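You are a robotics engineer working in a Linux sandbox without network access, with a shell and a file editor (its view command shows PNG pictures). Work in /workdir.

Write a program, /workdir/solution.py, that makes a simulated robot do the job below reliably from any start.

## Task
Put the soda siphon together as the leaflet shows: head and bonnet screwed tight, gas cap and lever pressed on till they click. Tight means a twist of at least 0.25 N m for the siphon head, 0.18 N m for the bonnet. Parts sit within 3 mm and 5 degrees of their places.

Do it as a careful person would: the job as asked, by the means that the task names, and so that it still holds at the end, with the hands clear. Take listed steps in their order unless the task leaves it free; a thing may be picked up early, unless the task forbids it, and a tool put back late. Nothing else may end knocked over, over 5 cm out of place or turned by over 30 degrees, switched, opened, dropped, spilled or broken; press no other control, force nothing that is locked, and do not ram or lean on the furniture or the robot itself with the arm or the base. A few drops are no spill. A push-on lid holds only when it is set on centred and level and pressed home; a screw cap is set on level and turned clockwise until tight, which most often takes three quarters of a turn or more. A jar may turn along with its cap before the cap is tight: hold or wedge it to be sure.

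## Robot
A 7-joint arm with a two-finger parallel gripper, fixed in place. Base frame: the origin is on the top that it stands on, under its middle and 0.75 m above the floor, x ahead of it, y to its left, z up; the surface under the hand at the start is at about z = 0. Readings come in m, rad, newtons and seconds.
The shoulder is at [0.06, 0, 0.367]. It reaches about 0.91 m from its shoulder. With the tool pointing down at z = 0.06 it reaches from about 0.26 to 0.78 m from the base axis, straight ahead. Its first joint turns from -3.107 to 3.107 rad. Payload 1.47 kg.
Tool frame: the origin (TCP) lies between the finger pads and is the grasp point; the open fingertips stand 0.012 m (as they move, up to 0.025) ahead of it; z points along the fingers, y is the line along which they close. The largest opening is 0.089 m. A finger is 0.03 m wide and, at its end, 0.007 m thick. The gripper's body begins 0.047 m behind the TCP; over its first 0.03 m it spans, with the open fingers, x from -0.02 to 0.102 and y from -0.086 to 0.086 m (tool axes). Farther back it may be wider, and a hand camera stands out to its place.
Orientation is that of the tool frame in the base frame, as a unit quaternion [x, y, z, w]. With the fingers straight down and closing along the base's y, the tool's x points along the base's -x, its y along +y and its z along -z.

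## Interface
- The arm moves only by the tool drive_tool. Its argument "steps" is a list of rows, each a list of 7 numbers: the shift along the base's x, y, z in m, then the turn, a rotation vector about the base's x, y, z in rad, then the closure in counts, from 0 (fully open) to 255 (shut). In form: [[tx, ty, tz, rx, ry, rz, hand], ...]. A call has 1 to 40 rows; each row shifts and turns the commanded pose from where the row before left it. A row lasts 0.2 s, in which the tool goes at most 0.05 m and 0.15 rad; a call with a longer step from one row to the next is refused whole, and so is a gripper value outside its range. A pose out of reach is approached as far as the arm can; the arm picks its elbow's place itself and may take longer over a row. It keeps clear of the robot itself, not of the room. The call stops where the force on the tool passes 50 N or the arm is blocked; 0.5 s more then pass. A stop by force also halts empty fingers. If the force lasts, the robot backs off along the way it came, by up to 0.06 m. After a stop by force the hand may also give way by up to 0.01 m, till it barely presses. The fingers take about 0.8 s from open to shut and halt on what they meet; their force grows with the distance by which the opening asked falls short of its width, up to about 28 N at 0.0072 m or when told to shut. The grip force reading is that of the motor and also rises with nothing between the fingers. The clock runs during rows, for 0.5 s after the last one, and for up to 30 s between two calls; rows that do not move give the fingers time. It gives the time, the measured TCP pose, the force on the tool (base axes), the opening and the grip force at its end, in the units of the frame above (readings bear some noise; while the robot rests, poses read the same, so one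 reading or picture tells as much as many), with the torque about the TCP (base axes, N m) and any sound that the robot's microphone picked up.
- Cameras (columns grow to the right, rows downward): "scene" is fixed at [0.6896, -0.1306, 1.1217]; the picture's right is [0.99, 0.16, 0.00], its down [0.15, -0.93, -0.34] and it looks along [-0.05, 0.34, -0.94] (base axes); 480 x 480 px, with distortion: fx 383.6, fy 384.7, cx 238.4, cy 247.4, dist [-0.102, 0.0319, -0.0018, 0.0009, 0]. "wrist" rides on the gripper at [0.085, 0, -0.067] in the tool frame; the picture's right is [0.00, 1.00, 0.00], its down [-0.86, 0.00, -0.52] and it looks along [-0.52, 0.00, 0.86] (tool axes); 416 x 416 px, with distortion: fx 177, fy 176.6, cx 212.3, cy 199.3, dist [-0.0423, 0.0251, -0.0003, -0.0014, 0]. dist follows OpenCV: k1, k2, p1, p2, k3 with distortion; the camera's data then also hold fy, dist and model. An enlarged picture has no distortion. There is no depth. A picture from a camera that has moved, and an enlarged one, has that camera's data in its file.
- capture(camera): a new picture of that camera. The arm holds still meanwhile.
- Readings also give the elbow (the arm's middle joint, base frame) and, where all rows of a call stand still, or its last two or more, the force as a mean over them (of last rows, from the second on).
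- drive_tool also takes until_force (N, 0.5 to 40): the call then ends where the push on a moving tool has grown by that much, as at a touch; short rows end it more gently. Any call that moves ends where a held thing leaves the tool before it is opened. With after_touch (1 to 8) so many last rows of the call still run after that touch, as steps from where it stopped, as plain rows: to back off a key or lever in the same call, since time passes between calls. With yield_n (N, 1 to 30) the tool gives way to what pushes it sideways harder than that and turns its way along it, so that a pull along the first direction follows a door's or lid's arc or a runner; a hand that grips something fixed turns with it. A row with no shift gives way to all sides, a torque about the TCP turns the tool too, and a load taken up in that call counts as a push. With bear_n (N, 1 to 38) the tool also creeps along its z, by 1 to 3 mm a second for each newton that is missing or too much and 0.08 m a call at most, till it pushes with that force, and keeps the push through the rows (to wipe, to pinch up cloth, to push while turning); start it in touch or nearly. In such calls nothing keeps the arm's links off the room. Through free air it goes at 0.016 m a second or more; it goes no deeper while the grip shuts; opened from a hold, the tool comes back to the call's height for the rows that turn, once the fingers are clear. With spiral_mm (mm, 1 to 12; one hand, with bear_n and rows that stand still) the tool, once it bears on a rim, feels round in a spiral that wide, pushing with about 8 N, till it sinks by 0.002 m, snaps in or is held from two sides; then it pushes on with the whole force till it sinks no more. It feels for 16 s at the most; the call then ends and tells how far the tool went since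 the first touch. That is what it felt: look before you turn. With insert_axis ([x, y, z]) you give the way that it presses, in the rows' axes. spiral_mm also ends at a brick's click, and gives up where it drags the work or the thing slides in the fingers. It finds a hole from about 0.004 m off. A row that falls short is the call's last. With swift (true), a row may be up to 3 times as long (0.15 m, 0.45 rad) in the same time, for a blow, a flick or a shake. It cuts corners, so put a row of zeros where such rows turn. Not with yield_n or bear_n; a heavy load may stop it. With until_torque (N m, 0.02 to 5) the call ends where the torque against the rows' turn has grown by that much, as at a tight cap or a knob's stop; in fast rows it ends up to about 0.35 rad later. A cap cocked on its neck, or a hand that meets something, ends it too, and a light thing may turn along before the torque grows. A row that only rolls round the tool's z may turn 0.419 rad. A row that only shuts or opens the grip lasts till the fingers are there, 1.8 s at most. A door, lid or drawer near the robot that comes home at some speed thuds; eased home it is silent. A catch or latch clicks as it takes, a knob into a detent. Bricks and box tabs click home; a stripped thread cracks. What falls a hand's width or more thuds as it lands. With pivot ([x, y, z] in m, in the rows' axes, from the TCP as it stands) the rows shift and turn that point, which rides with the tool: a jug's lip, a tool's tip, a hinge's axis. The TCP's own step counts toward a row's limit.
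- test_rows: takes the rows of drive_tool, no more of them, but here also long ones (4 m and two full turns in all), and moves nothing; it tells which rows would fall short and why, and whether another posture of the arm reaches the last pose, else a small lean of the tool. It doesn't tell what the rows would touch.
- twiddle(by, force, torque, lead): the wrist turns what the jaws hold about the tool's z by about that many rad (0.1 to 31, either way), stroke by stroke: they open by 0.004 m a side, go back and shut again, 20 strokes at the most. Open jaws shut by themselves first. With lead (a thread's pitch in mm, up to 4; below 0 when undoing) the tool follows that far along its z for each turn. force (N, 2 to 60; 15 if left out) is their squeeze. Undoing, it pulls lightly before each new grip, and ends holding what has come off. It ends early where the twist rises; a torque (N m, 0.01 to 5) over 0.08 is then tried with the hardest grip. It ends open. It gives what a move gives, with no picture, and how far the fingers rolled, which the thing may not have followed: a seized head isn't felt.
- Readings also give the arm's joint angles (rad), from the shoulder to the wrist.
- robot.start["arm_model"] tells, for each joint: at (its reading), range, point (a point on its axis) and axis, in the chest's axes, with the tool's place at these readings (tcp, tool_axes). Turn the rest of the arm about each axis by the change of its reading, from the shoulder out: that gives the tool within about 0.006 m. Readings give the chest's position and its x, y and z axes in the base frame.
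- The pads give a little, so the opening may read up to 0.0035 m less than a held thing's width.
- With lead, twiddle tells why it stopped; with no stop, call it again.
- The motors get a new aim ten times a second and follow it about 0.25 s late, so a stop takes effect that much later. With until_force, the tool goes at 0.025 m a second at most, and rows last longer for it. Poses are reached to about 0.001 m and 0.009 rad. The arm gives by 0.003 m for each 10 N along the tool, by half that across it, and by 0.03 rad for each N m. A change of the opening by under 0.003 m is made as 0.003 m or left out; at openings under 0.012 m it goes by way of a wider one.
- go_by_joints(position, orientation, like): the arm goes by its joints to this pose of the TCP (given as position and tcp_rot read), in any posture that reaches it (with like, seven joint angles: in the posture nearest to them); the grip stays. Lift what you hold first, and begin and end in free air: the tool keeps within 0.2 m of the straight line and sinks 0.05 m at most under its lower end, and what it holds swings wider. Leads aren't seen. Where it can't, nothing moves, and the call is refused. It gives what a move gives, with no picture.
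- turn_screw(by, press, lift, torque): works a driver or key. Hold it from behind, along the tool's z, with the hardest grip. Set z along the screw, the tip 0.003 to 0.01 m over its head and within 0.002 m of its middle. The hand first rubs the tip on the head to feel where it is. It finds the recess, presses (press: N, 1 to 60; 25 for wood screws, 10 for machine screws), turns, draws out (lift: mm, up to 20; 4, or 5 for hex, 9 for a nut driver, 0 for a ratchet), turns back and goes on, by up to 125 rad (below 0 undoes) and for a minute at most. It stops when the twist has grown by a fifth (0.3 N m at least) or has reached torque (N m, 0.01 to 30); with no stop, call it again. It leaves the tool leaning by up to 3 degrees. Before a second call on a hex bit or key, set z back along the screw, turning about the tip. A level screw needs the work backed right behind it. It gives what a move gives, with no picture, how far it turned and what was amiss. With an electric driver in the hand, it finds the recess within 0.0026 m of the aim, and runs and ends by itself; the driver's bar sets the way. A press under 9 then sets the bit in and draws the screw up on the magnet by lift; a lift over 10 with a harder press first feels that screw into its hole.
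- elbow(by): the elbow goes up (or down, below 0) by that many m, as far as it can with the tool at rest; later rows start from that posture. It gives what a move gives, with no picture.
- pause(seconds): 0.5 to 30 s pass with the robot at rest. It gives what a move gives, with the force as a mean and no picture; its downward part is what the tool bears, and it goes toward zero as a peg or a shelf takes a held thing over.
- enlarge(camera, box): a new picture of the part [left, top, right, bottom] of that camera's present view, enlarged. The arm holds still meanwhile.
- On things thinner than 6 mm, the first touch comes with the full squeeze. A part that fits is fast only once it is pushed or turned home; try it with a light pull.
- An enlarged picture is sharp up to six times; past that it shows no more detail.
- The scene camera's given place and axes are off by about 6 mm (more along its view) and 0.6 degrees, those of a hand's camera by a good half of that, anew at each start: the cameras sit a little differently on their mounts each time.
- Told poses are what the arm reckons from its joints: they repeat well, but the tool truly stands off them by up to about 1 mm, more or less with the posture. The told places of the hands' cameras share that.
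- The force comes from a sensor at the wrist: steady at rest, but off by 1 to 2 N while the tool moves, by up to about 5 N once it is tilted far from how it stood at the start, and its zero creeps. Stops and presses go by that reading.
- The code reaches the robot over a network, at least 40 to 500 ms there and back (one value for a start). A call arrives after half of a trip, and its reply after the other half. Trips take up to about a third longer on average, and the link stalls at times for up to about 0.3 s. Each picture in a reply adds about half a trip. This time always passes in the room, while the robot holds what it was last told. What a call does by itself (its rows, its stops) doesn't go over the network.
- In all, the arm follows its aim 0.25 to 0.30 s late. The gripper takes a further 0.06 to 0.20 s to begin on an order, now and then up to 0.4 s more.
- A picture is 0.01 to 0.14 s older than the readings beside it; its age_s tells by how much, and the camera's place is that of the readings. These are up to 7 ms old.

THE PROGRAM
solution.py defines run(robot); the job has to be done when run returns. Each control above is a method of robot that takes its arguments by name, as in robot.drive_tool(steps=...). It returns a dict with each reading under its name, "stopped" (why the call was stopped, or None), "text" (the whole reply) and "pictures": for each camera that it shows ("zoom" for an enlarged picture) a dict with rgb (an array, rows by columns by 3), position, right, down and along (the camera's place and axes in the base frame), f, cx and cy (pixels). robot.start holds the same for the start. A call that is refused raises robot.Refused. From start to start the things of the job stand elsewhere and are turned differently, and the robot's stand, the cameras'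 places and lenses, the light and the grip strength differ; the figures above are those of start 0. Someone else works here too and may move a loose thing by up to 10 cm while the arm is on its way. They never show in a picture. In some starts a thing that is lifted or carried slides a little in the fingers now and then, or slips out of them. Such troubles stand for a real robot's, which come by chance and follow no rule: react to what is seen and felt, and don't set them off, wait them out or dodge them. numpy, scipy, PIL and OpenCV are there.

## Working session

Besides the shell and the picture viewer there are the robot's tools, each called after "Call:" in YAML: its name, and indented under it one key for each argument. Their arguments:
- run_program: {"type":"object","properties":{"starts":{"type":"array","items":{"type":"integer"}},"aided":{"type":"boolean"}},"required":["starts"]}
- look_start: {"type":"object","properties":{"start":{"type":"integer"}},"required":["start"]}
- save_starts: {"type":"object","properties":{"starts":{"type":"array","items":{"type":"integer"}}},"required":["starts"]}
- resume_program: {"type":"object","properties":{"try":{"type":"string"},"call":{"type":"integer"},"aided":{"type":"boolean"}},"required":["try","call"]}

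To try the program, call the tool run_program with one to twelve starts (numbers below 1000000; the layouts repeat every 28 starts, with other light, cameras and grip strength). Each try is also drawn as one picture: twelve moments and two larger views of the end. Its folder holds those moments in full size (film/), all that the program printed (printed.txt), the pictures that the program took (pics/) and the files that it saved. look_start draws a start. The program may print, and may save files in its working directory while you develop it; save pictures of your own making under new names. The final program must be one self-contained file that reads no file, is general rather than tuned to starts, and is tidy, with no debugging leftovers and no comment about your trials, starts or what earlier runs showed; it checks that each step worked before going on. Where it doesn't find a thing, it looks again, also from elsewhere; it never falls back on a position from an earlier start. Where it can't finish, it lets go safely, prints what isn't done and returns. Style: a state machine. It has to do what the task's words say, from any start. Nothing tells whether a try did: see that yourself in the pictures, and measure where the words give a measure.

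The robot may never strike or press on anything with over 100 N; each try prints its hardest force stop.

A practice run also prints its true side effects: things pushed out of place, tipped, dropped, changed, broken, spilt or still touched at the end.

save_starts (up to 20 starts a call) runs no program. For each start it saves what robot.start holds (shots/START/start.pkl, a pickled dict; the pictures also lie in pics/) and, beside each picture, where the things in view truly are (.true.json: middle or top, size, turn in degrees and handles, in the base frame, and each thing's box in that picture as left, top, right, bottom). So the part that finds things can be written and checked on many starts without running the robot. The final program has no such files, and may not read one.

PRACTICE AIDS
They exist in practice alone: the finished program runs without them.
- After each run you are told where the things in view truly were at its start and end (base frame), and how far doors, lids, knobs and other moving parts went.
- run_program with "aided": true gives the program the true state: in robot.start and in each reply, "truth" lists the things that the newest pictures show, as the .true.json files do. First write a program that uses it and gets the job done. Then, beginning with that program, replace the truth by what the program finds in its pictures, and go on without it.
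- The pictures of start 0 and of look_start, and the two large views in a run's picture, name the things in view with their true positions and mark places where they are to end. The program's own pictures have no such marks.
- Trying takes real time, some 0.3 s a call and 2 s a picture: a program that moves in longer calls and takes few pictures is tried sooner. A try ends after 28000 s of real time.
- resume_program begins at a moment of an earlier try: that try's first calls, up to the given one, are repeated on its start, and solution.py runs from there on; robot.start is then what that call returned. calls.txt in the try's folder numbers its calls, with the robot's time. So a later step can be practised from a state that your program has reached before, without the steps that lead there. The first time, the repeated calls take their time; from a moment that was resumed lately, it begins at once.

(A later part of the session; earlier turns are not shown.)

```bash
cd /workdir && wc -l src/*.py && cat build.sh && cat src/f_job.py
```

```text
  247 src/a_base.py
  312 src/b_sight.py
  259 src/c_table.py
  385 src/d_arm.py
  182 src/e_plan.py
  519 src/f_job.py
  137 src/z_dev.py
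 2041 total
#!/bin/bash
# ./build.sh [dev [chaos]]
cd /workdir; if [ "$1" = dev ]; then cat src/[a-z]_*.py > solution.py; echo "_CHAOS = ${2:-0}" >> solution.py; else cat src/[a-y]_*.py > solution.py; fi
python3 -m py_compile solution.py && wc -l solution.py


# ----------------------------------------------------------------------------- the job

class State(Enum):
    FIND_BOTTLE = auto()
    MEASURE_BOTTLE = auto()
    SURVEY = auto()
    PREPARE = auto()
    LOCATE = auto()
    PLAN = auto()
    PICK = auto()
    SET_DOWN = auto()
    PLACE = auto()
    TAMP = auto()
    SCREW = auto()
    PRESS = auto()
    LET_GO = auto()
    CHECK = auto()
    RECOVER = auto()
    STOP = auto()


@dataclass
class Thread:
    push: float     # N with which the part is held on its thread
    twist: float    # N m at which the turning ends
    hop: float      # mm by which the open fingers rise over the part's arms to turn back


@dataclass
class Step:
    """One picture of the leaflet. Heights are those of the part's underside, in millimetres."""
    part: Thing
    base: Thing         # what it is centred on
    seat: float         # where it sits in the end
    rim: float          # where it can first meet something
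    started: float      # below this it has found its way on
    deepest: float      # it is lowered no farther
    force: float        # N with which it is set on
    finish: State = State.LET_GO
    offset: float = 0   # from the axis, along the head's gas arm
    inside: bool = False
    funnel: bool = False    # a close fit with a chamfer: a higher touch means a wider miss
    thread: Thread = None

    def next_aim(self, touches):
        """The likeliest untried way in, from the aims and heights of the touches so far."""
        slope, spacing = (0.9, 0.5 * MM) if self.funnel else (0, 1.25 * MM)
        aims = ground_grid((0, 0), 3 * MM, 0.15 * MM, 0).reshape(-1, 3)
        apart = np.linalg.norm((aims[:, None] - touches)[..., :2], axis=2)
        misfit = len(touches) * np.var(touches[:, 2] - slope * apart, axis=1) / (0.4 * MM) ** 2
        cost = misfit + (np.linalg.norm(aims, axis=1) / (1.2 * MM)) ** 2
        return aims[np.where(apart.min(axis=1) > spacing, cost, np.inf).argmin()]


STEPS = (
    Step(RISER, BORE, 21, 171, 24.5, 16, 3, inside=True),
    Step(SEAL, RISER, 174, 187, 178.5, 172, 7, State.TAMP, funnel=True),
    Step(HEAD, BORE, 154.8, 187, 167, 157, 3, State.SCREW, thread=Thread(5, 0.40, 44)),
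    Step(SPRING, HEAD, 191, 209, 200, 197, 2.5, inside=True),
    Step(PIN, SPRING, 199, 213, 202.5, 196, 2.5, inside=True),
    Step(BONNET, HEAD, 199, 219, 206.5, 198, 7, State.SCREW, thread=Thread(9, 0.28, 1)),
    Step(CAP, HEAD, 181, 191.5, 185.5, 179, 2.5, State.PRESS, offset=38, funnel=True),
    Step(LEVER, HEAD, 216, 226, 220.5, 214, 9, State.PRESS),
)
TILES = [(left, 70, left + 160, 230) for left in (0, 128, 256)]
ANYWHERE = [(np.array([(-0.4, -1), (1.2, -1), (1.2, 1), (-0.4, 1)]), UNKNOWN_HEIGHT)]
HARDEST_PUSH = 45
TRIES = 20


class Job:
    """The state machine: each state is the method of its name and returns the next state."""

    def __init__(self, robot):
        self.arm, self.refused = Arm(robot), robot.Refused
        self.table, self.bore, self.neck_views = None, None, []
        self.todo = list(STEPS)
        self.early = None       # parts to fetch before the siphon stands in their way
        self.installed = {}     # poses of the parts on the siphon
        self.doubted = []       # parts, and poses of theirs that have led to a setback
        self.move = None
        self.held = None        # pose of the part in the tool frame
        self.fast = False       # whether the part has been felt to be home
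        self.setbacks, self.effort, self.resume = 0, 0, None

    def run(self):
        state = State.FIND_BOTTLE
        while state is not State.STOP:
            try:
                state = getattr(self, state.name.lower())()
            except (Setback, self.refused) as trouble:
                print(f"{self.part.name}, {state.name}: {trouble}")
                self.setbacks, self.resume = self.setbacks + 1, getattr(trouble, "then", None)
                state = State.RECOVER if self.setbacks < TRIES + 4 else State.STOP
        if self.todo:
            print("Not done:", ", ".join(step.part.name for step in self.todo))
        else:
            print("The siphon is put together.")

    # -- what is known

    @property
    def step(self):
        return self.todo[0]

    @property
    def part(self):
        return self.early[0] if self.early else self.step.part

    @property
    def carried(self):
        return self.arm.pose @ self.held

    def space(self, without=None):
        return Space(self.table.prisms(without), self.table.wall) if self.table else Space(ANYWHERE)

    def seat(self):
        """The pose in which the step's part is to end."""
        step = self.step
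        base = self.installed.get(step.base, shift(self.bore))
        return at_height(base @ shift(X * step.offset * MM), step.seat * MM)

    def install(self, part, pose):
        """Notes a part as standing straight on its seat, under its gripped section."""
        seat = next(step.seat for step in STEPS if step.part is part) * MM
        pose = shift(placed(pose, UP * part.grip * MM)) @ turn(UP * heading(pose[:3, 0]))
        self.installed[part] = self.table.parts[part] = at_height(pose, seat)

    def over_seat(self, pose):
        return (self.part is self.step.part
                and flat_distance(pose[:3, 3], self.seat()[:3, 3]) < 0.01)

    def presume_seated(self, pose):
        """A part that was left or lost over its seat is looked for there first."""
        self.install(self.part, pose)
        self.early, self.fast = [], self.step.finish is State.LET_GO
        return State.CHECK

    def close_ups(self, point, radius, height, count=3):
        screens = self.space(without=self.part)
        return self.arm.look_round(point, height, count, self.space(), screens,
                                   lambda: [self.arm.close_up(point, radius)])

    def sweep(self, point):
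        return self.arm.look_round(point, 0.42, 4, self.space(), Space([]),
                                   lambda: [self.arm.picture(tile) for tile in TILES])

    # -- finding things

    def find_bottle(self):
        arm, overviews = self.arm, []
        side = np.copysign(0.5 + 0.25 * (self.setbacks % 3), arm.pose[1, 3])
        for azimuth in np.linspace(side, -side, 2 + self.setbacks):
            position = arm.chain.shoulder * (1, 1, 0) + 0.32 * level(azimuth) + 0.45 * UP
            arm.travel(looking(position, 0.6 * azimuth, 0.2), self.space())
            overviews.append(arm.picture((58, 10, 358, 310)))
        arm.eye.learn_tint(overviews)
        for spot in bottle_spots(overviews):
            self.neck_views = self.close_ups(spot, 0.04, 0.42, 4)
            self.bore = calibrate(arm.eye, self.neck_views, spot)
            if self.bore is not None:
                return State.MEASURE_BOTTLE
        raise Setback("the bottle is not to be seen", State.FIND_BOTTLE)

    def measure_bottle(self):
        """Refines the neck's place and the camera's mounting from close by."""
        self.table = Table(self.sweep(self.bore), self.bore)
        views = self.neck_views + self.close_ups(self.bore, 0.035, 0.23, 4)
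        self.bore = calibrate(self.arm.eye, views, self.bore)
        if self.bore is None:
            raise Setback("the views of the bottle's neck do not agree", State.FIND_BOTTLE)
        return State.SURVEY

    def survey(self):
        """Maps the table; for a part that does not show clearly, looks again from other places."""
        parts = [step.part for step in self.todo if step.part not in self.installed]
        stations = [pose[:3, 3] for part, pose in self.doubted if part is self.part][-1:]
        stations += [self.bore + 0.25 * level(self.setbacks + side * np.pi / 2)
                     for side in range(4)]
        for station in (self.bore, *stations):
            views = self.sweep(station)
            if station is self.bore:
                self.table = Table(views, self.bore)
                self.table.parts.update(self.installed)
            else:
                self.table.map_room(views)
            self.table.search(parts, views, self.doubted)
            if self.setbacks % 2:
                self.table.search([self.part], views, self.doubted, leaning=True)
            if self.part in self.table.parts and self.part not in self.table.unsure:
                break
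        if self.part in self.table.parts:
            return State.PREPARE if self.early is None else State.LOCATE
        self.doubted.clear()
        self.setbacks += 2
        raise Setback("it is not to be seen", State.SURVEY)

    def prepare(self):
        """Sees which parts the finished siphon would put out of reach."""
        table, siphon = self.table, prisms_of(SIPHON.pieces, at_height(shift(self.bore), 0))
        self.early = [part for part in (SPRING, PIN, BONNET, CAP, LEVER) if part in table.parts
                      and not Planner(part, table, self.arm.chain, siphon).fetch(table.parts[part])]
        return State.LOCATE

    def locate(self):
        """Measures the part's pose from three sides."""
        part, table = self.part, self.table
        if part not in table.parts:
            return State.SURVEY
        guess = table.parts[part]
        if self.over_seat(guess):
            return self.presume_seated(guess)
        spot, radius = showing(part, guess)
        views = self.close_ups(spot, radius + 0.012, 0.2 + spot[2] / 2)
        if racked(part, guess):
            score, pose = racked_riser(guess, views)
        else:
            spot, belief = table.below(spot), partial(trust, part, self.doubted, 1)
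            measure = partial(recognise, part, table.in_sight(spot, views), spot,
                              part.size / 3 + 0.01, belief)
            score, pose = measure()
            if score < 0.5:
                score, pose = max((score, pose), measure(leaning=True), key=first)
        if score < 0.25:
            raise Setback("it is not where it was seen", State.SURVEY)
        table.enter(part, pose)
        return State.PLAN

    # -- handling a part

    def plan(self):
        """Chooses a grip and where to take the part with it."""
        part, step = self.part, self.step
        if self.effort > 2 * TRIES:
            raise Setback("moving it about leads nowhere")
        if part is LEVER and BONNET in self.installed:
            self.install(PIN, self.installed.get(LEVER, self.seat()))   # the bonnet centres it
        pose, planner = self.table.parts[part], Planner(part, self.table, self.arm.chain)
        if self.early:
            self.move = planner.fetch(pose)
            if self.move is None:
                self.early.pop(0)
                return State.LOCATE
        elif part in self.installed:
            self.move = next(planner.moves(pose, [pose], True, 0), None)
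        else:
            seat = at_height(self.seat(), max(step.deepest, step.seat) * MM)
            yaws = [0] if part is LEVER else np.arange(12) * np.pi / 6
            goals = [seat @ turn(UP * yaw) for yaw in yaws]
            self.move = planner.plan(pose, goals, np.pi / 2 + 0.01 if step.inside else 0)
            if self.move is None and (aside := planner.fetch(pose)):
                self.move, self.effort = aside, self.effort + 5
        if self.move is None:
            raise Setback("there is no way to take it",
                          State.CHECK if part in self.installed else State.SURVEY)
        self.effort += 1
        return State.PICK

    def pick(self):
        arm, part, move, space = self.arm, self.part, self.move, self.space()
        pose = self.table.parts[part]
        arm.travel(space.hover(pose @ move.grip, opened_from(move.width).whole), space)
        if part in self.installed:
            self.take(pose)
            return State.SCREW if self.step.thread else State.PRESS
        if not self.over_seat(pose):
            self.last_look(pose)
        self.take(pose)
        return State.PLACE if move.final else State.SET_DOWN

    def last_look(self, pose):
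        """Makes sure from above the part that it has not been moved meanwhile."""
        arm, part = self.arm, self.part
        spot, radius = showing(part, pose)
        if arm.awkwardness(arm.pose, spot, self.space(without=part)) < 0.8:
            view = arm.close_up(spot, radius)
            seen, support = fit(part, pose, [view], (3 * MM, 3 * MM, 0.3 * MM, 0.005, 0.005, 0.1),
                                3 * MM, POST_HEIGHT if racked(part, pose) else -1)
            aside = np.cross(placed(seen - pose, part.middle), view.pose[:3, 2])
            if support < 0.3 or np.linalg.norm(aside) > 4.5 * MM:
                raise Setback("it has been moved")

    def take(self, pose, gap=GAP):
        """Comes straight down and grips the part, which is at this pose."""
        arm, width, tool = self.arm, self.move.width, pose @ self.move.grip
        arm.jaws(width + gap)
        arm.come_over(tool)
        arm.settle(at_height(tool, arm.pose[2, 3]))
        arm.go(tool, 0.005, until_force=5)
        arm.settle(tool)
        arm.tare()
        arm.grip(max(width - self.part.squeeze * MM, 0))
        if not self.holding() or arm.opening > width + 3 * MM:
            raise Setback(f"the fingers shut to {arm.opening / MM:.1f} mm")
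        held = inverse(arm.pose) @ pose
        self.held = shift(Y * (inverse(self.move.grip) - held)[1, 3]) @ held

    def holding(self):
        """Whether something still keeps the fingers apart."""
        arm, width = self.arm, self.move.width - self.part.squash * MM
        return "left the tool" not in arm.news and arm.opening > (arm.asked + width) / 2 - 0.3 * MM

    def carry(self, goal):
        """Brings the part over the goal and sees how it sits in the fingers by then."""
        arm, space = self.arm, self.space(without=self.part)
        load = placed(self.held, self.part.corners)
        arm.come_out(load)
        above = space.hover(arm.pose, arm.bulk(load))
        arm.go(at_height(arm.pose, above[2, 3]), 0.02)
        arm.cross(above)
        arm.travel(space.hover(goal @ inverse(self.held), arm.bulk(load)), space, load)
        if not self.holding():
            raise Setback("it has slipped out of the fingers")
        self.regard()

    def regard(self):
        """Corrects the part's pose in the hand; it can only slide and swing between the pads."""
        arm, part, guess = self.arm, self.part, self.carried
        view = arm.close_up(placed(guess, part.middle), 1.2 * part.size + 0.008)
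        across = arm.pose[:3, 1]
        along = level(heading(across) - np.pi / 2)
        doubt = (0.4 * MM, 0.2 * MM, 0.7 * MM, 0.002, 0.04 if part is RISER else 0.006,
                 0.002 if part.round or lean(guess) > 0.3 else 0.1)
        sightings = []
        for slide in (0, 3, 6, 9):
            pose, support = fit(part, raised(guess, -slide * MM), [view], doubt, 2 * MM,
                                axes=np.array([along, across, np.cross(along, across)]).T,
                                centre=placed(arm.pose, UP * 0.02))
            sightings.append((support - 0.3 * (slide > 0), pose))
        support, pose = max(sightings, key=first)
        if support > 0.4:
            self.held = inverse(arm.pose) @ pose

    def set_down(self):
        """Sets the part on a spot of the table, from where it can be taken anew."""
        arm, part, goal = self.arm, self.part, self.move.goal
        self.carry(goal)
        tool = goal @ inverse(self.held)
        arm.come_over(tool, placed(self.held, part.corners))
        if not arm.glide(raised(tool, 6 * MM), 0.005, until_force=4):
            arm.settle(raised(tool, 6 * MM))
            arm.glide(raised(tool, -6 * MM), 0.002, until_force=2.5)
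        if goal is not self.table.parts[part]:
            self.table.parts[part], self.early = goal, self.early[1:]
        self.release()
        return State.LOCATE

    def release(self):
        self.held = None
        self.arm.jaws(self.move.width + GAP)
        self.arm.withdraw(self.space())

    def place(self):
        """Lowers the part into its place; where it lands on a rim, feels for the way nearby."""
        arm, step, goal = self.arm, self.step, self.move.goal
        if step.thread:
            goal = goal @ turn(UP * (arm.chain.solve(goal @ self.move.grip)[6] + TWIST_LIMIT))
        self.carry(goal)
        gripped = placed(self.held, UP * step.part.grip * MM)
        aim, touches, pace = np.zeros(3), [], MM if step.funnel else 2 * MM
        for _ in range(24):
            over, down = (at_height(shift(aim) @ goal, height * MM) @ inverse(self.held)
                          for height in (step.rim + 4, step.deepest))
            arm.glide(over, 0.005, until_force=step.force + 2)
            if self.carried[2, 3] > (step.rim + 8) * MM:
                raise Setback("it meets something high above its place")
            arm.settle(over, gripped, 0.4 * MM)
            arm.tare()
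            for push in (step.force, 1.6 * step.force):
                arm.glide(at_height(arm.pose, down[2, 3]), pace, until_force=push)
                if not self.holding():
                    raise Setback("it has slipped out of the fingers")
                if self.carried[2, 3] < step.started * MM:
                    self.install(step.part, self.carried)
                    self.fast = step.finish is State.LET_GO
                    return step.finish
                if self.carried[2, 3] > (step.rim - 1.5) * MM:
                    break
            touches.append(aim + UP * self.carried[2, 3])
            aim = step.next_aim(np.array(touches))
        raise Setback("it does not go on")

    # -- bringing a part home

    def touch_top(self, opening, force):
        """Lets go of the part and sets the fingertips on it; tells how high it stands proud."""
        arm = self.arm
        top = self.step.seat * MM + self.part.corners[:, 2].max() + fingertip(opening)
        over = at_height(frame(arm.pose[:3, :3], self.seat()[:3, 3]), top + 0.015)
        self.held = None
        arm.jaws(self.move.width + GAP)
        arm.go(at_height(arm.pose, over[2, 3]), 0.01)
        arm.jaws(opening)
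        arm.settle(over)
        arm.tare()
        arm.glide(at_height(arm.pose, top - 6 * MM), 0.002, until_force=force)
        return arm.pose[2, 3] - top

    def tamp(self):
        """Lets the seal spring back to round, then pushes it down flat."""
        self.fast = abs(self.touch_top(0.017, 10)) < 3 * MM
        return State.LET_GO

    def screw(self):
        """Turns clockwise, stroke by stroke, until a fresh push meets the twist at once."""
        arm, thread = self.arm, self.step.thread
        for _ in range(14):
            start, pivot = arm.joints[6], (self.carried - arm.pose)[:3, 3] * (1, 1, 0)
            stopped = arm.roll(max(TWIST_LIMIT - start, 0), 0.05, pivot=pivot.tolist(),
                               bear_n=thread.push, until_torque=thread.twist)
            if "torque" not in str(stopped):
                self.regrip()
            elif arm.joints[6] - start < 0.4:
                self.fast = True
                return State.LET_GO
        raise Setback("it does not get tight")

    def regrip(self):
        """Takes a new grip, turned back as far as the part's shape and the wrist allow."""
        arm, part, twist = self.arm, self.part, self.arm.joints[6]
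        back = twist + TWIST_LIMIT if part.round else np.pi * (twist > 0.2)
        pose = at_height(self.seat(), self.carried[2, 3]) @ turn(
            UP * (heading(self.carried[:3, 0]) - heading(self.seat()[:3, 0]) + back))
        self.install(part, self.carried)
        self.held = None
        arm.jaws(self.move.width + 2 * GAP)
        arm.go(raised(arm.pose, self.step.thread.hop * MM))
        arm.roll(-back, 0.4)
        self.take(pose, 2 * GAP)

    def press(self):
        """Pushes harder and harder, along a line that does not tip the bottle, until it clicks.

        The cap is pushed on its top, unless it stands so high that it must be askew. The lever
        is held by its post, which keeps it from turning, while the fingertips bear on its cup.
        """
        arm, slant = self.arm, self.seat()[:3, 0] * self.step.offset / 250
        if self.part is CAP:
            if self.touch_top(0.003, 5) > 5 * MM:
                return State.LET_GO
        elif abs(askew := turn_between(self.seat(), self.carried)[2]) > 0.03:
            arm.roll(askew, 0.03, until_torque=0.15)
        lowest = arm.pose[2, 3] - 6 * MM
        for _ in range(25):
            self.fast = self.fast or "snap" in arm.news or "click" in arm.news
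            if self.fast or arm.force[2] > HARDEST_PUSH or arm.pose[2, 3] < lowest:
                break
            arm.bear(HARDEST_PUSH + 1, slant)
        for _ in range(12):
            if arm.force[2] > 2:
                arm.bear(0, slant)
        return State.LET_GO

    def let_go(self):
        if self.held is None:
            self.arm.withdraw(self.space())
        else:
            self.install(self.part, self.carried)
            self.release()
        return State.CHECK

    def check(self):
        """Sees from three sides whether the part sits in its place."""
        step, part, installed = self.step, self.part, self.installed
        views = self.close_ups(placed(installed[part], UP * part.grip * MM),
                               0.075 if HEAD in installed else 0.035, 0.27)
        if HEAD in installed and part is not HEAD:
            self.install(HEAD, seated(HEAD, installed[HEAD], views)[0])
        pose, support = seated(part, installed[part], views, step.rim * MM if step.inside else -1,
                               any_way_round=not part.round)
        missing = support < 0.3 or pose[2, 3] < (step.seat - 4) * MM
        if missing and (step.finish is State.LET_GO or not self.fast):
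            del installed[part], self.table.parts[part]
            raise Setback("it is not in its place", State.SURVEY)
        self.install(part, pose)
        off = at_height(installed[part], pose[2, 3])[:3, 3] - self.seat()[:3, 3]
        askew = part is LEVER and abs(turn_between(self.seat(), pose)[2]) > np.radians(4)
        if not self.fast or askew or np.linalg.norm(off) > 2.7 * MM:
            perched = not self.fast and pose[2, 3] > step.started * MM
            if perched or step.finish not in (State.SCREW, State.PRESS):
                self.table.parts[part] = at_height(installed.pop(part), pose[2, 3])
                self.early = [part]
            raise Setback(f"it is not home; off by {np.round(off / MM, 1)} mm", State.PLAN)
        self.todo.pop(0)
        self.setbacks, self.effort, self.doubted = 0, 0, []
        return State.LOCATE if self.todo else State.STOP

    def recover(self):
        """Puts back what the hand holds, gets clear, and begins the step anew or gives up."""
        arm, part = self.arm, self.part
        loose = self.table is not None and part in self.table.parts and part not in self.installed
        if loose and self.held is not None and not self.holding():
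            lost = self.carried
            self.resume = self.presume_seated(lost) if self.over_seat(lost) else State.SURVEY
        elif loose and self.held is not None:
            if self.setbacks < TRIES + 2:
                if not self.move.final:
                    arm.chain.barred.append(self.move.goal @ self.move.grip)
                self.move.goal = self.table.parts[part]
                self.doubted.append((part, self.move.goal))
                return State.SET_DOWN
            arm.glide(at_height(arm.pose, 0), 0.005, until_force=3)
        elif loose:
            self.doubted.append((part, self.table.parts[part]))
        if arm.asked < WIDEST:
            self.release()
        if self.setbacks >= TRIES:
            return State.STOP
        if self.resume:
            return self.resume
        if self.early is None:
            return State.FIND_BOTTLE
        return State.CHECK if part in self.installed else State.LOCATE


def run(robot):
    Job(robot).run()
```

```bash
cd /workdir && cat src/a_base.py && cat src/d_arm.py
```

```text
"""Puts the soda siphon together as its leaflet shows.

The hand camera finds every part by its colour and outline. A part that lies, or stands where
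the hand cannot come straight down on it, is first stood on a free spot of the table. Each part
is then set in its place by touch, screwed or pressed home, and checked by sight.
Lengths are in metres, except in the shape tables, which are in millimetres.
"""
from dataclasses import dataclass
from enum import Enum, auto
from functools import cached_property, lru_cache, partial
from itertools import islice, product
from operator import itemgetter

import cv2
import numpy as np
from scipy.ndimage import maximum_filter
from scipy.optimize import least_squares
from scipy.spatial.transform import Rotation

MM = 0.001
X, Y, UP = np.eye(3)
first = itemgetter(0)


class Setback(Exception):
    """A step did not work out; the state machine recovers and goes on with `then`, if given."""

    def __init__(self, reason, then=None):
        super().__init__(reason)
        self.then = then


# ----------------------------------------------------------------------------- poses

def frame(rotation=np.eye(3), position=(0, 0, 0)):
    pose = np.eye(4)
    pose[:3, :3], pose[:3, 3] = rotation, position
    return pose


def shift(vector):
    return frame(position=vector)


def turn(rotation_vector):
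    return frame(Rotation.from_rotvec(rotation_vector).as_matrix())


def inverse(pose):
    return frame(pose[:3, :3].T, -pose[:3, :3].T @ pose[:3, 3])


def placed(pose, points):
    return points @ pose[:3, :3].T + pose[:3, 3]


def raised(pose, height):
    return shift(UP * height) @ pose


def at_height(pose, height):
    return raised(pose, height - pose[2, 3])


def about(centre, motion):
    return shift(centre) @ motion @ shift(-centre)


def turn_between(start, end):
    return Rotation.from_matrix(end[:3, :3] @ start[:3, :3].T).as_rotvec()


def wrapped(angle):
    return (angle + np.pi) % (2 * np.pi) - np.pi


def heading(vector):
    return np.arctan2(vector[1], vector[0])


def level(angle):
    return np.array([np.cos(angle), np.sin(angle), 0.0])


def lean(pose):
    """Angle between the pose's z axis and the vertical."""
    return np.arccos(np.clip(pose[2, 2], -1, 1))


def flat_distance(a, b):
    return np.hypot(a[0] - b[0], a[1] - b[1])


def looking(position, direction, tilt=0.0):
    """Tool pointing down, its camera looking along the heading `direction`."""
    return shift(position) @ turn(UP * direction) @ turn(Y * (np.pi - tilt))


# ----------------------------------------------------------------------------- shapes
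# A shape is a list of convex pieces; a piece is a pair of end faces with matching corners.

def rod(start, end, radius, end_radius=None, sides=32):
    start, end = np.array(start, float), np.array(end, float)
    axis = (end - start) / np.linalg.norm(end - start)
    angles = np.arange(sides)[:, None] * 2 * np.pi / sides
    circle = np.cos(angles) * np.cross(Y, axis) + np.sin(angles) * Y
    return np.array([start + radius * circle, end + (end_radius or radius) * circle]) * MM


def drum(low, high, radius, top_radius=None, x=0, y=0, sides=32):
    return rod((x, y, low), (x, y, high), radius, top_radius, sides)


def box(xs, ys, zs):
    corners = [(xs[0], ys[0]), (xs[1], ys[0]), (xs[1], ys[1]), (xs[0], ys[1])]
    return np.array([[(x, y, z) for x, y in corners] for z in zs]) * MM


def skin(piece, spacing):
    """Points spread over the surface of a piece."""
    def spread(a, b):
        return np.linspace(a, b, int(np.linalg.norm(b - a, axis=-1).max() / spacing) + 2)

    rims = np.concatenate(spread(piece, np.roll(piece, 1, axis=1))[:-1], axis=1)
    faces = spread(rims, rims.mean(axis=1, keepdims=True))
    points = np.concatenate([spread(*rims).reshape(-1, 3), faces.reshape(-1, 3)])
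    return points[np.unique(np.round(points / spacing * 1.5), axis=0, return_index=True)[1]]


@dataclass
class Hold:
    """Section of a part that the fingers can take: round, or flat if `facings` are given."""
    low: float
    high: float
    radius: float
    x: float = 0.0
    facings: tuple = ()     # turns about the axis from a grip that shuts along the part's y


@dataclass(eq=False)
class Thing:
    """Shape with its z along the axis and its origin in the middle of the underside."""
    name: str
    colours: tuple
    pieces: list
    rings: tuple = ()       # circular edges that show from above: height and radius
    mouth: float = 0.0      # radius of the opening in its underside
    rests: tuple = (-UP,)   # directions that can point down when it lies still
    holds: tuple = ()
    grip: float = 0.0       # height of the fingertips in a straight grip from above
    squeeze: float = 8.0    # by how much less than its width the fingers are asked to open
    squash: float = 0.0     # by how much it may give in that grip
    round: bool = True
    ends: float = 0.0       # radius of its end faces, if it can be taken by those

    def __post_init__(self):
        self.corners = np.concatenate([piece.reshape(-1, 3) for piece in self.pieces])
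        low, high = self.corners.min(axis=0), self.corners.max(axis=0)
        self.middle = (low + high) / 2
        self.size = np.linalg.norm(self.corners - self.middle, axis=1).max()
        self.girth = max((hold.radius for hold in self.holds if not hold.facings), default=0)
        self.turn_step = np.clip(self.girth * MM / self.size, np.pi / 36, np.pi / 12)

    @cached_property
    def surface(self):
        return np.concatenate([skin(piece, 4 * MM) for piece in self.pieces])

    def slants(self):
        """Directions all round, any of which may point down when it leans on something."""
        step = 1.5 * self.turn_step
        return [level(around) * np.sin(tilt) - UP * np.cos(tilt)
                for tilt in np.arange(step, np.pi - 0.01, step)
                for around in ([0] if self.round else np.arange(0, 2 * np.pi, step / np.sin(tilt)))]

    def resting(self, down, yaw, spot):
        """Pose in which it rests, `down` pointing down, with its middle over `spot`."""
        down = np.array(down) / np.linalg.norm(down)
        axis = np.cross(down, -UP) if abs(down[2]) < 1 else X
        pose = turn(UP * yaw) @ turn(axis / np.linalg.norm(axis) * np.arccos(-down[2]))
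        middle = placed(pose, self.middle)
        return shift(spot - np.array([*middle[:2], self.foot(pose)])) @ pose

    def foot(self, pose):
        return placed(pose, self.corners)[:, 2].min()


@lru_cache(maxsize=None)
def disc(radius):
    return Thing("opening", ("black",), [drum(0, 0.01, radius)])


RISER = Thing(
    "riser tube", ("grey",),
    [drum(0, 150, 4), drum(150, 153, 13), drum(153, 163.5, 6), drum(163.5, 166, 6, 4)],
    rings=((166, 2.8), (153, 13)), rests=((1, 0, -0.06),),
    holds=(Hold(153, 164, 6), Hold(95, 150, 4)), grip=155)
SEAL = Thing(
    "neck seal", ("grey", "black"), [drum(0, 8, 12.8)], rings=((8, 6.7),), rests=(-UP, X),
    holds=(Hold(0, 8, 13),), grip=1.8, squash=5, ends=13)
HEAD = Thing(
    "siphon head", ("red", "brass"),
    [drum(0, 29, 21.8), drum(29, 33, 21), drum(33, 36, 13.6), drum(36, 54, 10.8),
     box((15, 45), (-6.2, 6.2), (18.2, 24.8)), drum(24.8, 36.5, 4.6, x=38),
     rod((-15, 0, 26), (-47.3, 0, 28.8), 5), rod((-47.3, 0, 28.8), (-59.3, 0, 12.5), 5)],
    rings=((54, 10.8),), mouth=16,
    rests=(-UP, (-0.19, 1, 0), (-0.19, -1, 0), UP, (0.32, 0.82, 0.47), (0.32, -0.82, 0.47)),
    holds=(Hold(0, 29, 21.8), Hold(36, 54, 10.8)), grip=12, round=False)
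SPRING = Thing(
    "valve spring", ("grey",), [drum(0, 22, 5.9)], rings=((21.5, 4.2),), rests=(-UP, X),
    holds=(Hold(0, 22, 5.8),), grip=14, squeeze=2.6, ends=4)
PIN = Thing(
    "valve pin", ("brass",),
    [drum(0, 14, 2.9), drum(14, 22, 8), drum(22, 39, 3.5), drum(39, 42, 3.5, 1.8)],
    rings=((42, 1.8),), rests=(-UP, X), holds=(Hold(22, 39, 3.4), Hold(14, 22, 8)), grip=25,
    ends=1)
BONNET = Thing(
    "bonnet", ("grey", "black"), [drum(0, 27, 15.1)],
    rings=((27, 4.3), (27, 15.1)), mouth=11, rests=(-UP, X, UP),
    holds=(Hold(0, 27, 15.4),), grip=9, ends=15)
CAP = Thing(
    "gas cap", ("blue",), [drum(0, 14, 9), drum(14, 15, 9, 8)], mouth=6,
    rests=(-UP, X, UP), holds=(Hold(0, 15, 9),), grip=9, ends=9)
LEVER = Thing(
    "soda lever", ("blue",),
    [drum(0, 12.6, 19.4), box((-16.5, -7.7), (-8, 8), (12.6, 33)),
     box((-16.8, 12.3), (-4.9, 4.9), (27, 31)),
     placed(shift((0.0123, 0, 0.029)) @ turn(Y * -0.22), box((0, 43), (-6.4, 6.4), (-2, 2)))],
    mouth=16,
    rests=(-UP, (-0.03, 0.88, 0.47), (-0.03, -0.88, 0.47), (-0.1, 0, 0.99), (-0.99, 0, 0.14)),
    holds=(Hold(16, 26, 8, -12, (0, 180)), Hold(0, 12.6, 19.4), Hold(30, 37, 6.4, 32, (0, 180)),
           Hold(30, 41, 35.6, 19, (90, 270))), grip=14.5, round=False)
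PARTS = (RISER, SEAL, HEAD, SPRING, PIN, BONNET, CAP, LEVER)

BORE = disc(9.2)
HOLDER = Thing("holder", (), [drum(5, 26, 72, sides=6)])
POST = Thing("post", (), [drum(14, 168, 14, x=-55, y=15)])
BOTTLE = Thing(
    "bottle", ("brown", "red"),
    [box((-75, 75), (-75, 75), (0, 5)), *HOLDER.pieces, drum(26, 35, 49, sides=6),
     drum(35, 140, 40), drum(140, 152, 33), drum(152, 171, 15)])
BOARD = Thing(
    "peg board", ("brown",),
    [box((-85, 85), (-45, 45), (0, 14)), *POST.pieces, drum(14, 24, 3.5), drum(14, 31, 10, x=52)])
SIPHON = Thing("finished siphon", (), [drum(0, 245, 72)])
WALL = Thing("wall", (), [box((-1000, 0), (-3000, 3000), (0, 2000))])
STAND = Thing("robot's stand", (), [drum(0, 70, 112), drum(102, 450, 68, x=60)])
SHELF = box((-160, 138), (-131, 216), (70, 102))    # the stand's top, which overhangs the table


# ----------------------------------------------------------------------------- the arm

WIDEST = 0.0888
HEADROOM = 0.025        # kept under the hand and its load on the way
ELBOW_ROOM = 0.15       # kept between the tool and the wall on the way
DUCK = 0.012            # over a grip, at which the fingers go in under the shelf
STIFFNESS = 1600        # of the arm and the siphon together when pressing down, in N/m
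TWIST_LIMIT = 2.85      # how far the last joint is turned either way


def fingertip(opening):
    """How far the fingertips stand ahead of the tool's origin."""
    return np.interp(opening, (0, 0.02, 0.03, 0.05, 0.07, WIDEST),
                     (0.0246, 0.0256, 0.0252, 0.0232, 0.0189, 0.0126))


@lru_cache(maxsize=None)
class Hand:
    """The room that the hand takes, in the tool frame, between two openings in millimetres."""

    def __init__(self, narrow, wide):
        short, long = np.sort(fingertip(np.array([narrow, wide]) * MM)) / MM
        near, far = narrow / 2, wide / 2
        fingers = [box(xs, side * np.array(ys), zs) for side in (1, -1) for xs, ys, zs in (
            ((-16, 16), (near, far + 7.5), (short - 39, long)),
            ((-8.5, 8.5), (near, far + 13), (short - 39, long - 8)),
            ((-14, 14), (near, far + 16), (short - 52, long - 39)))]
        links = [box((-14, 14), side * np.array([min(near, 12), outer]), zs) for side in (1, -1)
                 for outer, zs in ((far + 28, (short - 62, long - 50)),
                                   (min(far + 51, 87), (short - 85, long - 62)))]
        body = [*links,
                box((-25, 25), (-52, 52), (-80, -47)), box((-32, 32), (-52, 52), (-120, -80)),
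                box((-38, 38), (-52, 52), (-190, -120)), box((-56, -32), (-30, 30), (-120, -82)),
                box((32, 85), (-14, 14), (-125, -92)), box((75, 110), (-22, 22), (-100, -66))]
        self.boxes = np.array(fingers + body).reshape(-1, 8, 3)
        self.fingers = np.concatenate([skin(piece, 3 * MM) for piece in fingers])
        self.body = np.concatenate([skin(piece, 0.012) for piece in body])
        self.whole = np.concatenate([self.fingers[::4], self.body])
        self.tips = np.concatenate([piece[1] for piece in fingers])
        self.knobs = np.concatenate([piece[1] for piece in body])

    def contains(self, points):
        low, high = self.boxes.min(axis=1) - MM, self.boxes.max(axis=1) + MM
        return ((points[:, None] > low) & (points[:, None] < high)).all(axis=2).any()


def opened_from(width):
    """The room that the hand takes between this opening and its widest."""
    return Hand(round(width / MM), round(WIDEST / MM))


class Space:
    """Tells whether the hand and the arm stay clear of a set of obstacles."""

    def __init__(self, prisms, wall=NO_WALL):
        shelf, walls = prisms_of([SHELF], np.eye(4)), prisms_of(WALL.pieces, wall)
        self.wall, self.way = wall, Relief(prisms + shelf, 15 * MM)
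        self.tight = Relief(prisms + walls, 1.5 * MM)
        self.roomy, self.body = (Relief(prisms + shelf + walls, margin * MM) for margin in (5, 8))

    def admits(self, tool, hand):
        """Whether the hand can come down to the pose, straight or ducking in under the shelf."""
        def fits(pose):
            return (self.tight.clearance(placed(pose, hand.fingers)) > 1.2 * MM
                    and self.body.clearance(placed(pose, hand.body)) > 6 * MM)

        return (fits(tool) and from_shelf(placed(raised(tool, DUCK), hand.fingers)) > 5 * MM
                and fits(entry := drawn_back(tool, hand.fingers))
                and not overhung(placed(entry, hand.fingers)))

    def from_wall(self, points):
        return placed(inverse(self.wall), points)[..., 0].min()

    def passes(self, tool, points):
        return (self.way.clearance(placed(tool, points)) > HEADROOM - 5 * MM
                and self.from_wall(tool[:3, 3]) > ELBOW_ROOM - 0.02)

    def hover(self, tool, points):
        """The lowest pose above `tool`, and off the wall, from which it is safe to travel."""
        short = max(0, ELBOW_ROOM - self.from_wall(tool[:3, 3]))
        stretch = [shift(self.wall[:3, 0] * off) @ tool
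                   for off in (*np.arange(0, short, 0.02), short)]
        headroom = min(self.way.clearance(placed(pose, points)) for pose in stretch)
        return raised(stretch[-1], max(0, HEADROOM + 2 * MM - headroom))


class Chain:
    """The arm's kinematics."""
    NIMBLE = np.array([1, 1, 0.15, 1, 1, 1, 1])     # sparing the third joint keeps the elbow up
    UNDERSIDE = np.array([level(around) * np.cos(down) - UP * np.sin(down)
                          for around, down in product(np.arange(12) * np.pi / 6, (0, 0.6, 1.2))])

    def __init__(self, start):
        model, chest = start["arm_model"], np.array(start["chest position"])
        self.rest, self.limits = np.array(model["at"]), np.array(model["range"]) + (0.08, -0.08)
        self.points = np.array(model["point"]) + chest
        self.axes = np.array(model["axis"]) / np.linalg.norm(model["axis"], axis=1)[:, None]
        self.tool = frame(Rotation.from_matrix(np.transpose(model["tool_axes"])).as_matrix(),
                          model["tcp"] + chest)
        self.shoulder = self.points[1]
        self.barred = []    # tool poses to which the arm did not get

    def forward(self, joints):
        """The tool's pose, and a point on each joint's axis and its direction."""
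        rotations = Rotation.from_rotvec(self.axes * (joints - self.rest)[:, None]).as_matrix()
        link, points, axes = np.eye(4), np.empty((7, 3)), np.empty((7, 3))
        for i, (rotation, point) in enumerate(zip(rotations, self.points)):
            points[i], axes[i] = placed(link, point), link[:3, :3] @ self.axes[i]
            link = link @ frame(rotation, point - rotation @ point)
        return link @ self.tool, points, axes

    def solve(self, tool, joints=None):
        """Joint angles that reach the pose, or None."""
        if joints is None:
            azimuth = heading(placed(tool, -0.25 * UP) - self.shoulder)
            twist = wrapped(azimuth + np.pi / 2 - heading(-tool[:3, 1]))
            joints = np.array([azimuth, 0.2, 0, 1.6, 0, 1.0, twist])
        for _ in range(40):
            nimble = self.NIMBLE * (joints == np.clip(joints, *self.limits.T))
            joints = np.clip(joints, *self.limits.T)
            pose, points, axes = self.forward(joints)
            miss = np.r_[tool[:3, 3] - pose[:3, 3], 0.3 * turn_between(pose, tool)]
            if np.linalg.norm(miss) < 0.2 * MM:
                return joints
            slope = np.r_[np.cross(axes, pose[:3, 3] - points).T, 0.3 * axes.T] * nimble
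            step = nimble * (slope.T @ np.linalg.solve(slope @ slope.T + 1e-4 * np.eye(6), miss))
            joints = joints + step * min(1, 0.4 / np.abs(step).max())
        return None

    def clear(self, joints, space):
        """Whether the wrist and the forearm keep off the obstacles."""
        tool, points, axes = self.forward(joints)
        balls = [(placed(tool, -0.235 * UP), 0.045), (points[4], 0.068),
                 *((points[4] - axes[4] * back, 0.045) for back in np.arange(0.06, 0.3, 0.05))]
        skins = np.concatenate([centre + radius * self.UNDERSIDE for centre, radius in balls])
        return space.way.clearance(skins) > 0.015 and space.from_wall(skins) > 0.02

    def descends(self, top, tool, space):
        """Whether the tool can go straight down without a folded elbow or a flip of the wrist."""
        if any(np.abs(tool - other).max() < 0.1 for other in self.barred):
            return False
        joints, drop = None, top[2, 3] - tool[2, 3]
        for height in np.linspace(drop, 0, int(drop / 0.06) + 2):
            before, joints = joints, self.solve(raised(tool, height), joints)
            if (joints is None or joints[3] > 3.01 or abs(joints[6]) > TWIST_LIMIT
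                    or not self.clear(joints, space)
                    or before is not None and abs(joints[4] - before[4]) > 0.35
                    or abs(joints[5]) < 0.1 and abs(np.sin(joints[4])) > 0.4):
                return False
        return True

    def strain(self, tools):
        """Roughly how far the arm has to stretch for each pose; 1 is its full length."""
        wrists = tools[..., :3, 3] - 0.247 * tools[..., :3, 2] - self.shoulder
        along = (wrists * tools[..., :3, 2]).sum(axis=-1)
        across = np.sqrt(np.maximum((wrists ** 2).sum(axis=-1) - along ** 2, 0))
        return np.hypot(along, across - 0.076) / 0.645


class Arm:
    """Moves the robot and takes its pictures."""

    def __init__(self, robot):
        self.robot, self.state = robot, robot.start
        self.chain, self.eye = Chain(robot.start), Eye()
        self.lens = robot.start["pictures"]["wrist"]
        axes = np.array([self.lens["right"], self.lens["down"], self.lens["along"]]).T
        self.mount = inverse(self.pose) @ frame(axes, self.lens["position"])
        self.asked, self.unloaded = WIDEST, np.zeros(3)
        self.news = ""      # sounds and reasons for stops since the last grip

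    @property
    def pose(self):
        return frame(Rotation.from_quat(self.state["tcp_rot"]).as_matrix(), self.state["position"])

    @property
    def joints(self):
        return np.array(self.state["joint angles"])

    @property
    def force(self):
        """The force on the tool since it was last tared."""
        return self.state["contact_force"] - self.unloaded

    @property
    def opening(self):
        return self.state["opening"]

    def bulk(self, load=()):
        """Points on the hand as it is now, and on its load, in the tool frame."""
        opening = round(self.opening / MM)
        return np.concatenate([Hand(opening, opening).whole, np.reshape(load, (-1, 3))])

    def note(self, reply):
        self.state = reply
        self.news += f" {reply.get('heard')} {reply['stopped']}"
        return reply["stopped"]

    def drive(self, rows, **options):
        """Runs rows of shifts and turns; tells why they were stopped, if they were."""
        closure = float(np.clip(255 * (1 - self.asked / WIDEST), 0, 255))
        steps = [[*map(float, row), closure] for row in rows]
        for start in range(0, len(steps), 40):
            if self.note(self.robot.drive_tool(steps=steps[start:start + 40], **options)):
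                break
        return self.state["stopped"]

    def glide(self, goal, pace=0.04, **options):
        """A straight move, `pace` to a row; tells why it was stopped, if it was."""
        way = np.r_[goal[:3, 3] - self.pose[:3, 3], turn_between(self.pose, goal)]
        count = int(max(np.linalg.norm(way[:3]) / pace, np.linalg.norm(way[3:]) / 0.14)) + 1
        stopped = self.drive([way / count] * count, **options)
        left = np.linalg.norm((goal - self.pose)[:3, 3])
        if "out of reach" in self.state["text"] and left > 5 * MM:
            self.chain.barred.append(goal)
            raise Setback("the arm falls short")
        return stopped

    def go(self, goal, pace=0.04, **options):
        """A straight move that must not meet anything."""
        if self.glide(goal, pace, **options):
            raise Setback(f"a move was cut short ({self.state['stopped']})")

    def roll(self, angle, pace, **options):
        """Turns clockwise, seen from above."""
        count = int(abs(angle) / pace) + 1
        return self.drive([(0, 0, 0, 0, 0, -angle / count)] * count, **options)

    def settle(self, goal, point=np.zeros(3), within=0.75 * MM):
        """Corrects until a point of the tool frame is where the goal pose puts it."""
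        for _ in range(5):
            miss = placed(goal, point) - placed(self.pose, point)
            if np.hypot(*miss[:2]) < within and abs(miss[2]) < 0.8 * MM:
                return
            self.drive([(*np.clip(0.7 * miss, -0.01, 0.01), 0, 0, 0)])

    def tare(self):
        self.drive(np.zeros((2, 6)))
        self.unloaded = np.array(self.state["contact_force"])

    def bear(self, push, slant):
        """One short step toward pressing down with `push`, the force leaning by `slant`.

        The arm spreads outward as it presses, which the step makes up for.
        """
        force, outward = self.force, level(heading(self.pose[:3, 3] - self.chain.shoulder))
        rise = np.clip((force[2] - push) / STIFFNESS, -2 * MM, 5 * MM)
        aside = (0.15 * MM * (force - slant * force[2]) + 0.075 * rise * outward)[:2]
        self.drive([(*aside / 2, rise / 2, 0, 0, 0)] * 2 + [np.zeros(6)] * 2)

    def jaws(self, opening):
        if opening != self.asked:
            self.asked = opening
            self.drive([np.zeros(6)])

    def grip(self, opening):
        """Shuts the fingers and waits until they have come to rest."""
        self.jaws(opening)
        for _ in range(5):
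            before = self.opening
            if not self.drive(np.zeros((2, 6))) and abs(self.opening - before) < 0.3 * MM:
                break
        self.news = ""

    def cross(self, goal):
        """Goes sideways until the tool is over the goal."""
        if flat_distance(self.pose[:3, 3], goal[:3, 3]) > 5 * MM:
            self.go(at_height(goal, self.pose[2, 3]), 0.01, until_force=5)

    def come_over(self, tool, load=()):
        """Goes to straight above a pose, ducking in if that is under the shelf."""
        if overhung(placed(tool, self.bulk(load))):
            entry = drawn_back(tool, self.bulk(load))
            self.cross(entry)
            self.go(raised(entry, DUCK), 0.005, until_force=5)
        self.cross(tool)

    def come_out(self, load=()):
        """Backs out from under the shelf, if it is there."""
        if overhung(placed(self.pose, self.bulk(load))):
            self.go(raised(self.pose, DUCK), 0.005)
            self.cross(drawn_back(self.pose, self.bulk(load)))

    def withdraw(self, space):
        """Rises straight out of the clutter, leaves the wall and opens wide."""
        self.come_out()
        above = space.hover(self.pose, opened_from(self.opening).whole)
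        if self.glide(at_height(self.pose, above[2, 3])):
            self.go(at_height(self.pose, above[2, 3]))
        self.cross(above)
        self.jaws(WIDEST)

    def swing(self, start, end):
        """Goes by the joints, in stages too short for the robot to choose a way of its own."""
        slant = max(np.sin(lean(self.chain.forward(joints)[0])) for joints in (start, end))
        stages = int(np.abs((end - start) * (1, 1, 1, 1, 1, 1, slant)).max() / 0.6) + 1
        for joints in np.linspace(start, end, stages + 1)[1:]:
            pose = self.chain.forward(joints)[0]
            if self.note(self.robot.go_by_joints(
                    position=pose[:3, 3].tolist(), like=joints.tolist(),
                    orientation=Rotation.from_matrix(pose[:3, :3]).as_quat().tolist())):
                raise Setback(f"a move was cut short ({self.state['stopped']})")

    def travel(self, goal, space, load=()):
        """Goes up, across by the joints and down, no higher than the obstacles demand.

        Where no height will do, the shoulder tips back halfway, which arches the path.
        """
        bulk = self.bulk(load)

        def passable(start, end):
            line = np.linspace(start, end, int(np.abs(end - start).max() / 0.07) + 2)
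            return all(space.passes(self.chain.forward(joints)[0], bulk)
                       and self.chain.clear(joints, space) for joints in line)

        def levels(pose, seed):
            poses = [raised(space.hover(pose, bulk), lift) for lift in np.arange(0, 0.4, 0.04)]
            solved = [(pose, self.chain.solve(pose, seed)) for pose in poses]
            return [(pose, joints) for pose, joints in solved if joints is not None]

        ends = sorted(product(levels(self.pose, self.joints), levels(goal, None)),
                      key=lambda pair: pair[0][0][2, 3] + pair[1][0][2, 3])
        for arch, ((start, before), (end, after)) in product((0, 0.3, 0.6), ends):
            middle = (before + after) / 2 - arch * np.eye(7)[1]
            legs = [(before, middle), (middle, after)] if arch else [(before, after)]
            if all(passable(*leg) for leg in legs):
                if np.linalg.norm((start - self.pose)[:3, 3]) > 3 * MM:
                    self.go(start)
                for leg in legs:
                    self.swing(*leg)
                if end[2, 3] > goal[2, 3] + 3 * MM:
                    self.go(goal)
                return
        raise Setback("there is no clear way for the arm")

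    def picture(self, region):
        reply = self.robot.enlarge(camera="wrist", box=[int(edge) for edge in region])
        return View(reply["pictures"]["zoom"], self.eye)

    def close_up(self, point, radius):
        """An enlarged picture of the surroundings of a point."""
        lens, width = self.lens, self.lens["rgb"].shape[1]
        local = placed(inverse(self.pose @ self.mount), point)
        matrix = np.array([[lens["f"], 0, lens["cx"]], [0, lens["fy"], lens["cy"]], [0, 0, 1]])
        pixel = cv2.projectPoints(local[None], np.zeros(3), np.zeros(3), matrix,
                                  np.array(lens["dist"]))[0].ravel()
        half = int(np.clip(lens["f"] * radius / local[2], width / 12, width / 2))
        pixel = np.clip(pixel, half, width - half).astype(int)
        return self.picture([*(pixel - half), *(pixel + half)])

    def awkwardness(self, tool, point, space):
        """How poorly the camera would see a point with the hand open; over 1 if not at all."""
        camera = tool @ self.mount
        local = placed(inverse(camera), point)
        distance = np.linalg.norm(local)
        sight = camera[:3, 3] + np.outer(np.arange(0.05, distance - 0.015, 0.004) / distance,
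                                         point - camera[:3, 3])
        hidden = (space.roomy.clearance(sight) < 0
                  or opened_from(WIDEST).contains(placed(inverse(tool), sight)))
        return hidden + (1 - local[2] / distance) * 3.5

    def look_round(self, point, height, count, space, screens, shoot):
        """Pictures that `shoot` takes from evenly spaced sides of a point."""
        outward = (point - self.chain.shoulder) * (1, 1, 0)
        farthest = np.interp(height, (0.3, 0.42), (0.64, 0.58))
        position = (self.chain.shoulder * (1, 1, 0) + UP * height
                    + level(heading(outward)) * np.clip(np.linalg.norm(outward), 0.28, farthest))
        rounds = []
        for first_side in heading(outward) + np.arange(np.pi / 16, 2 * np.pi / count, np.pi / 8):
            sides = first_side + np.arange(count) * 2 * np.pi / count
            poses = [space.hover(looking(position, side), self.bulk()) for side in sides]
            stops = [(joints[6], pose) for pose in poses
                     if (joints := self.chain.solve(pose)) is not None
                     and self.chain.clear(joints, space)]
            cost = 3 * (count - len(stops)) + sum(
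                self.awkwardness(pose, point, screens) + 3 * pose[2, 3] + 0.01 * twist ** 2
                for twist, pose in stops)
            rounds.append((cost, sorted(stops, key=first, reverse=bool(self.joints[6] > 0))))
        views = []
        for _, pose in min(rounds, key=first)[1]:
            self.travel(pose, space)
            views += shoot()
        return views
```

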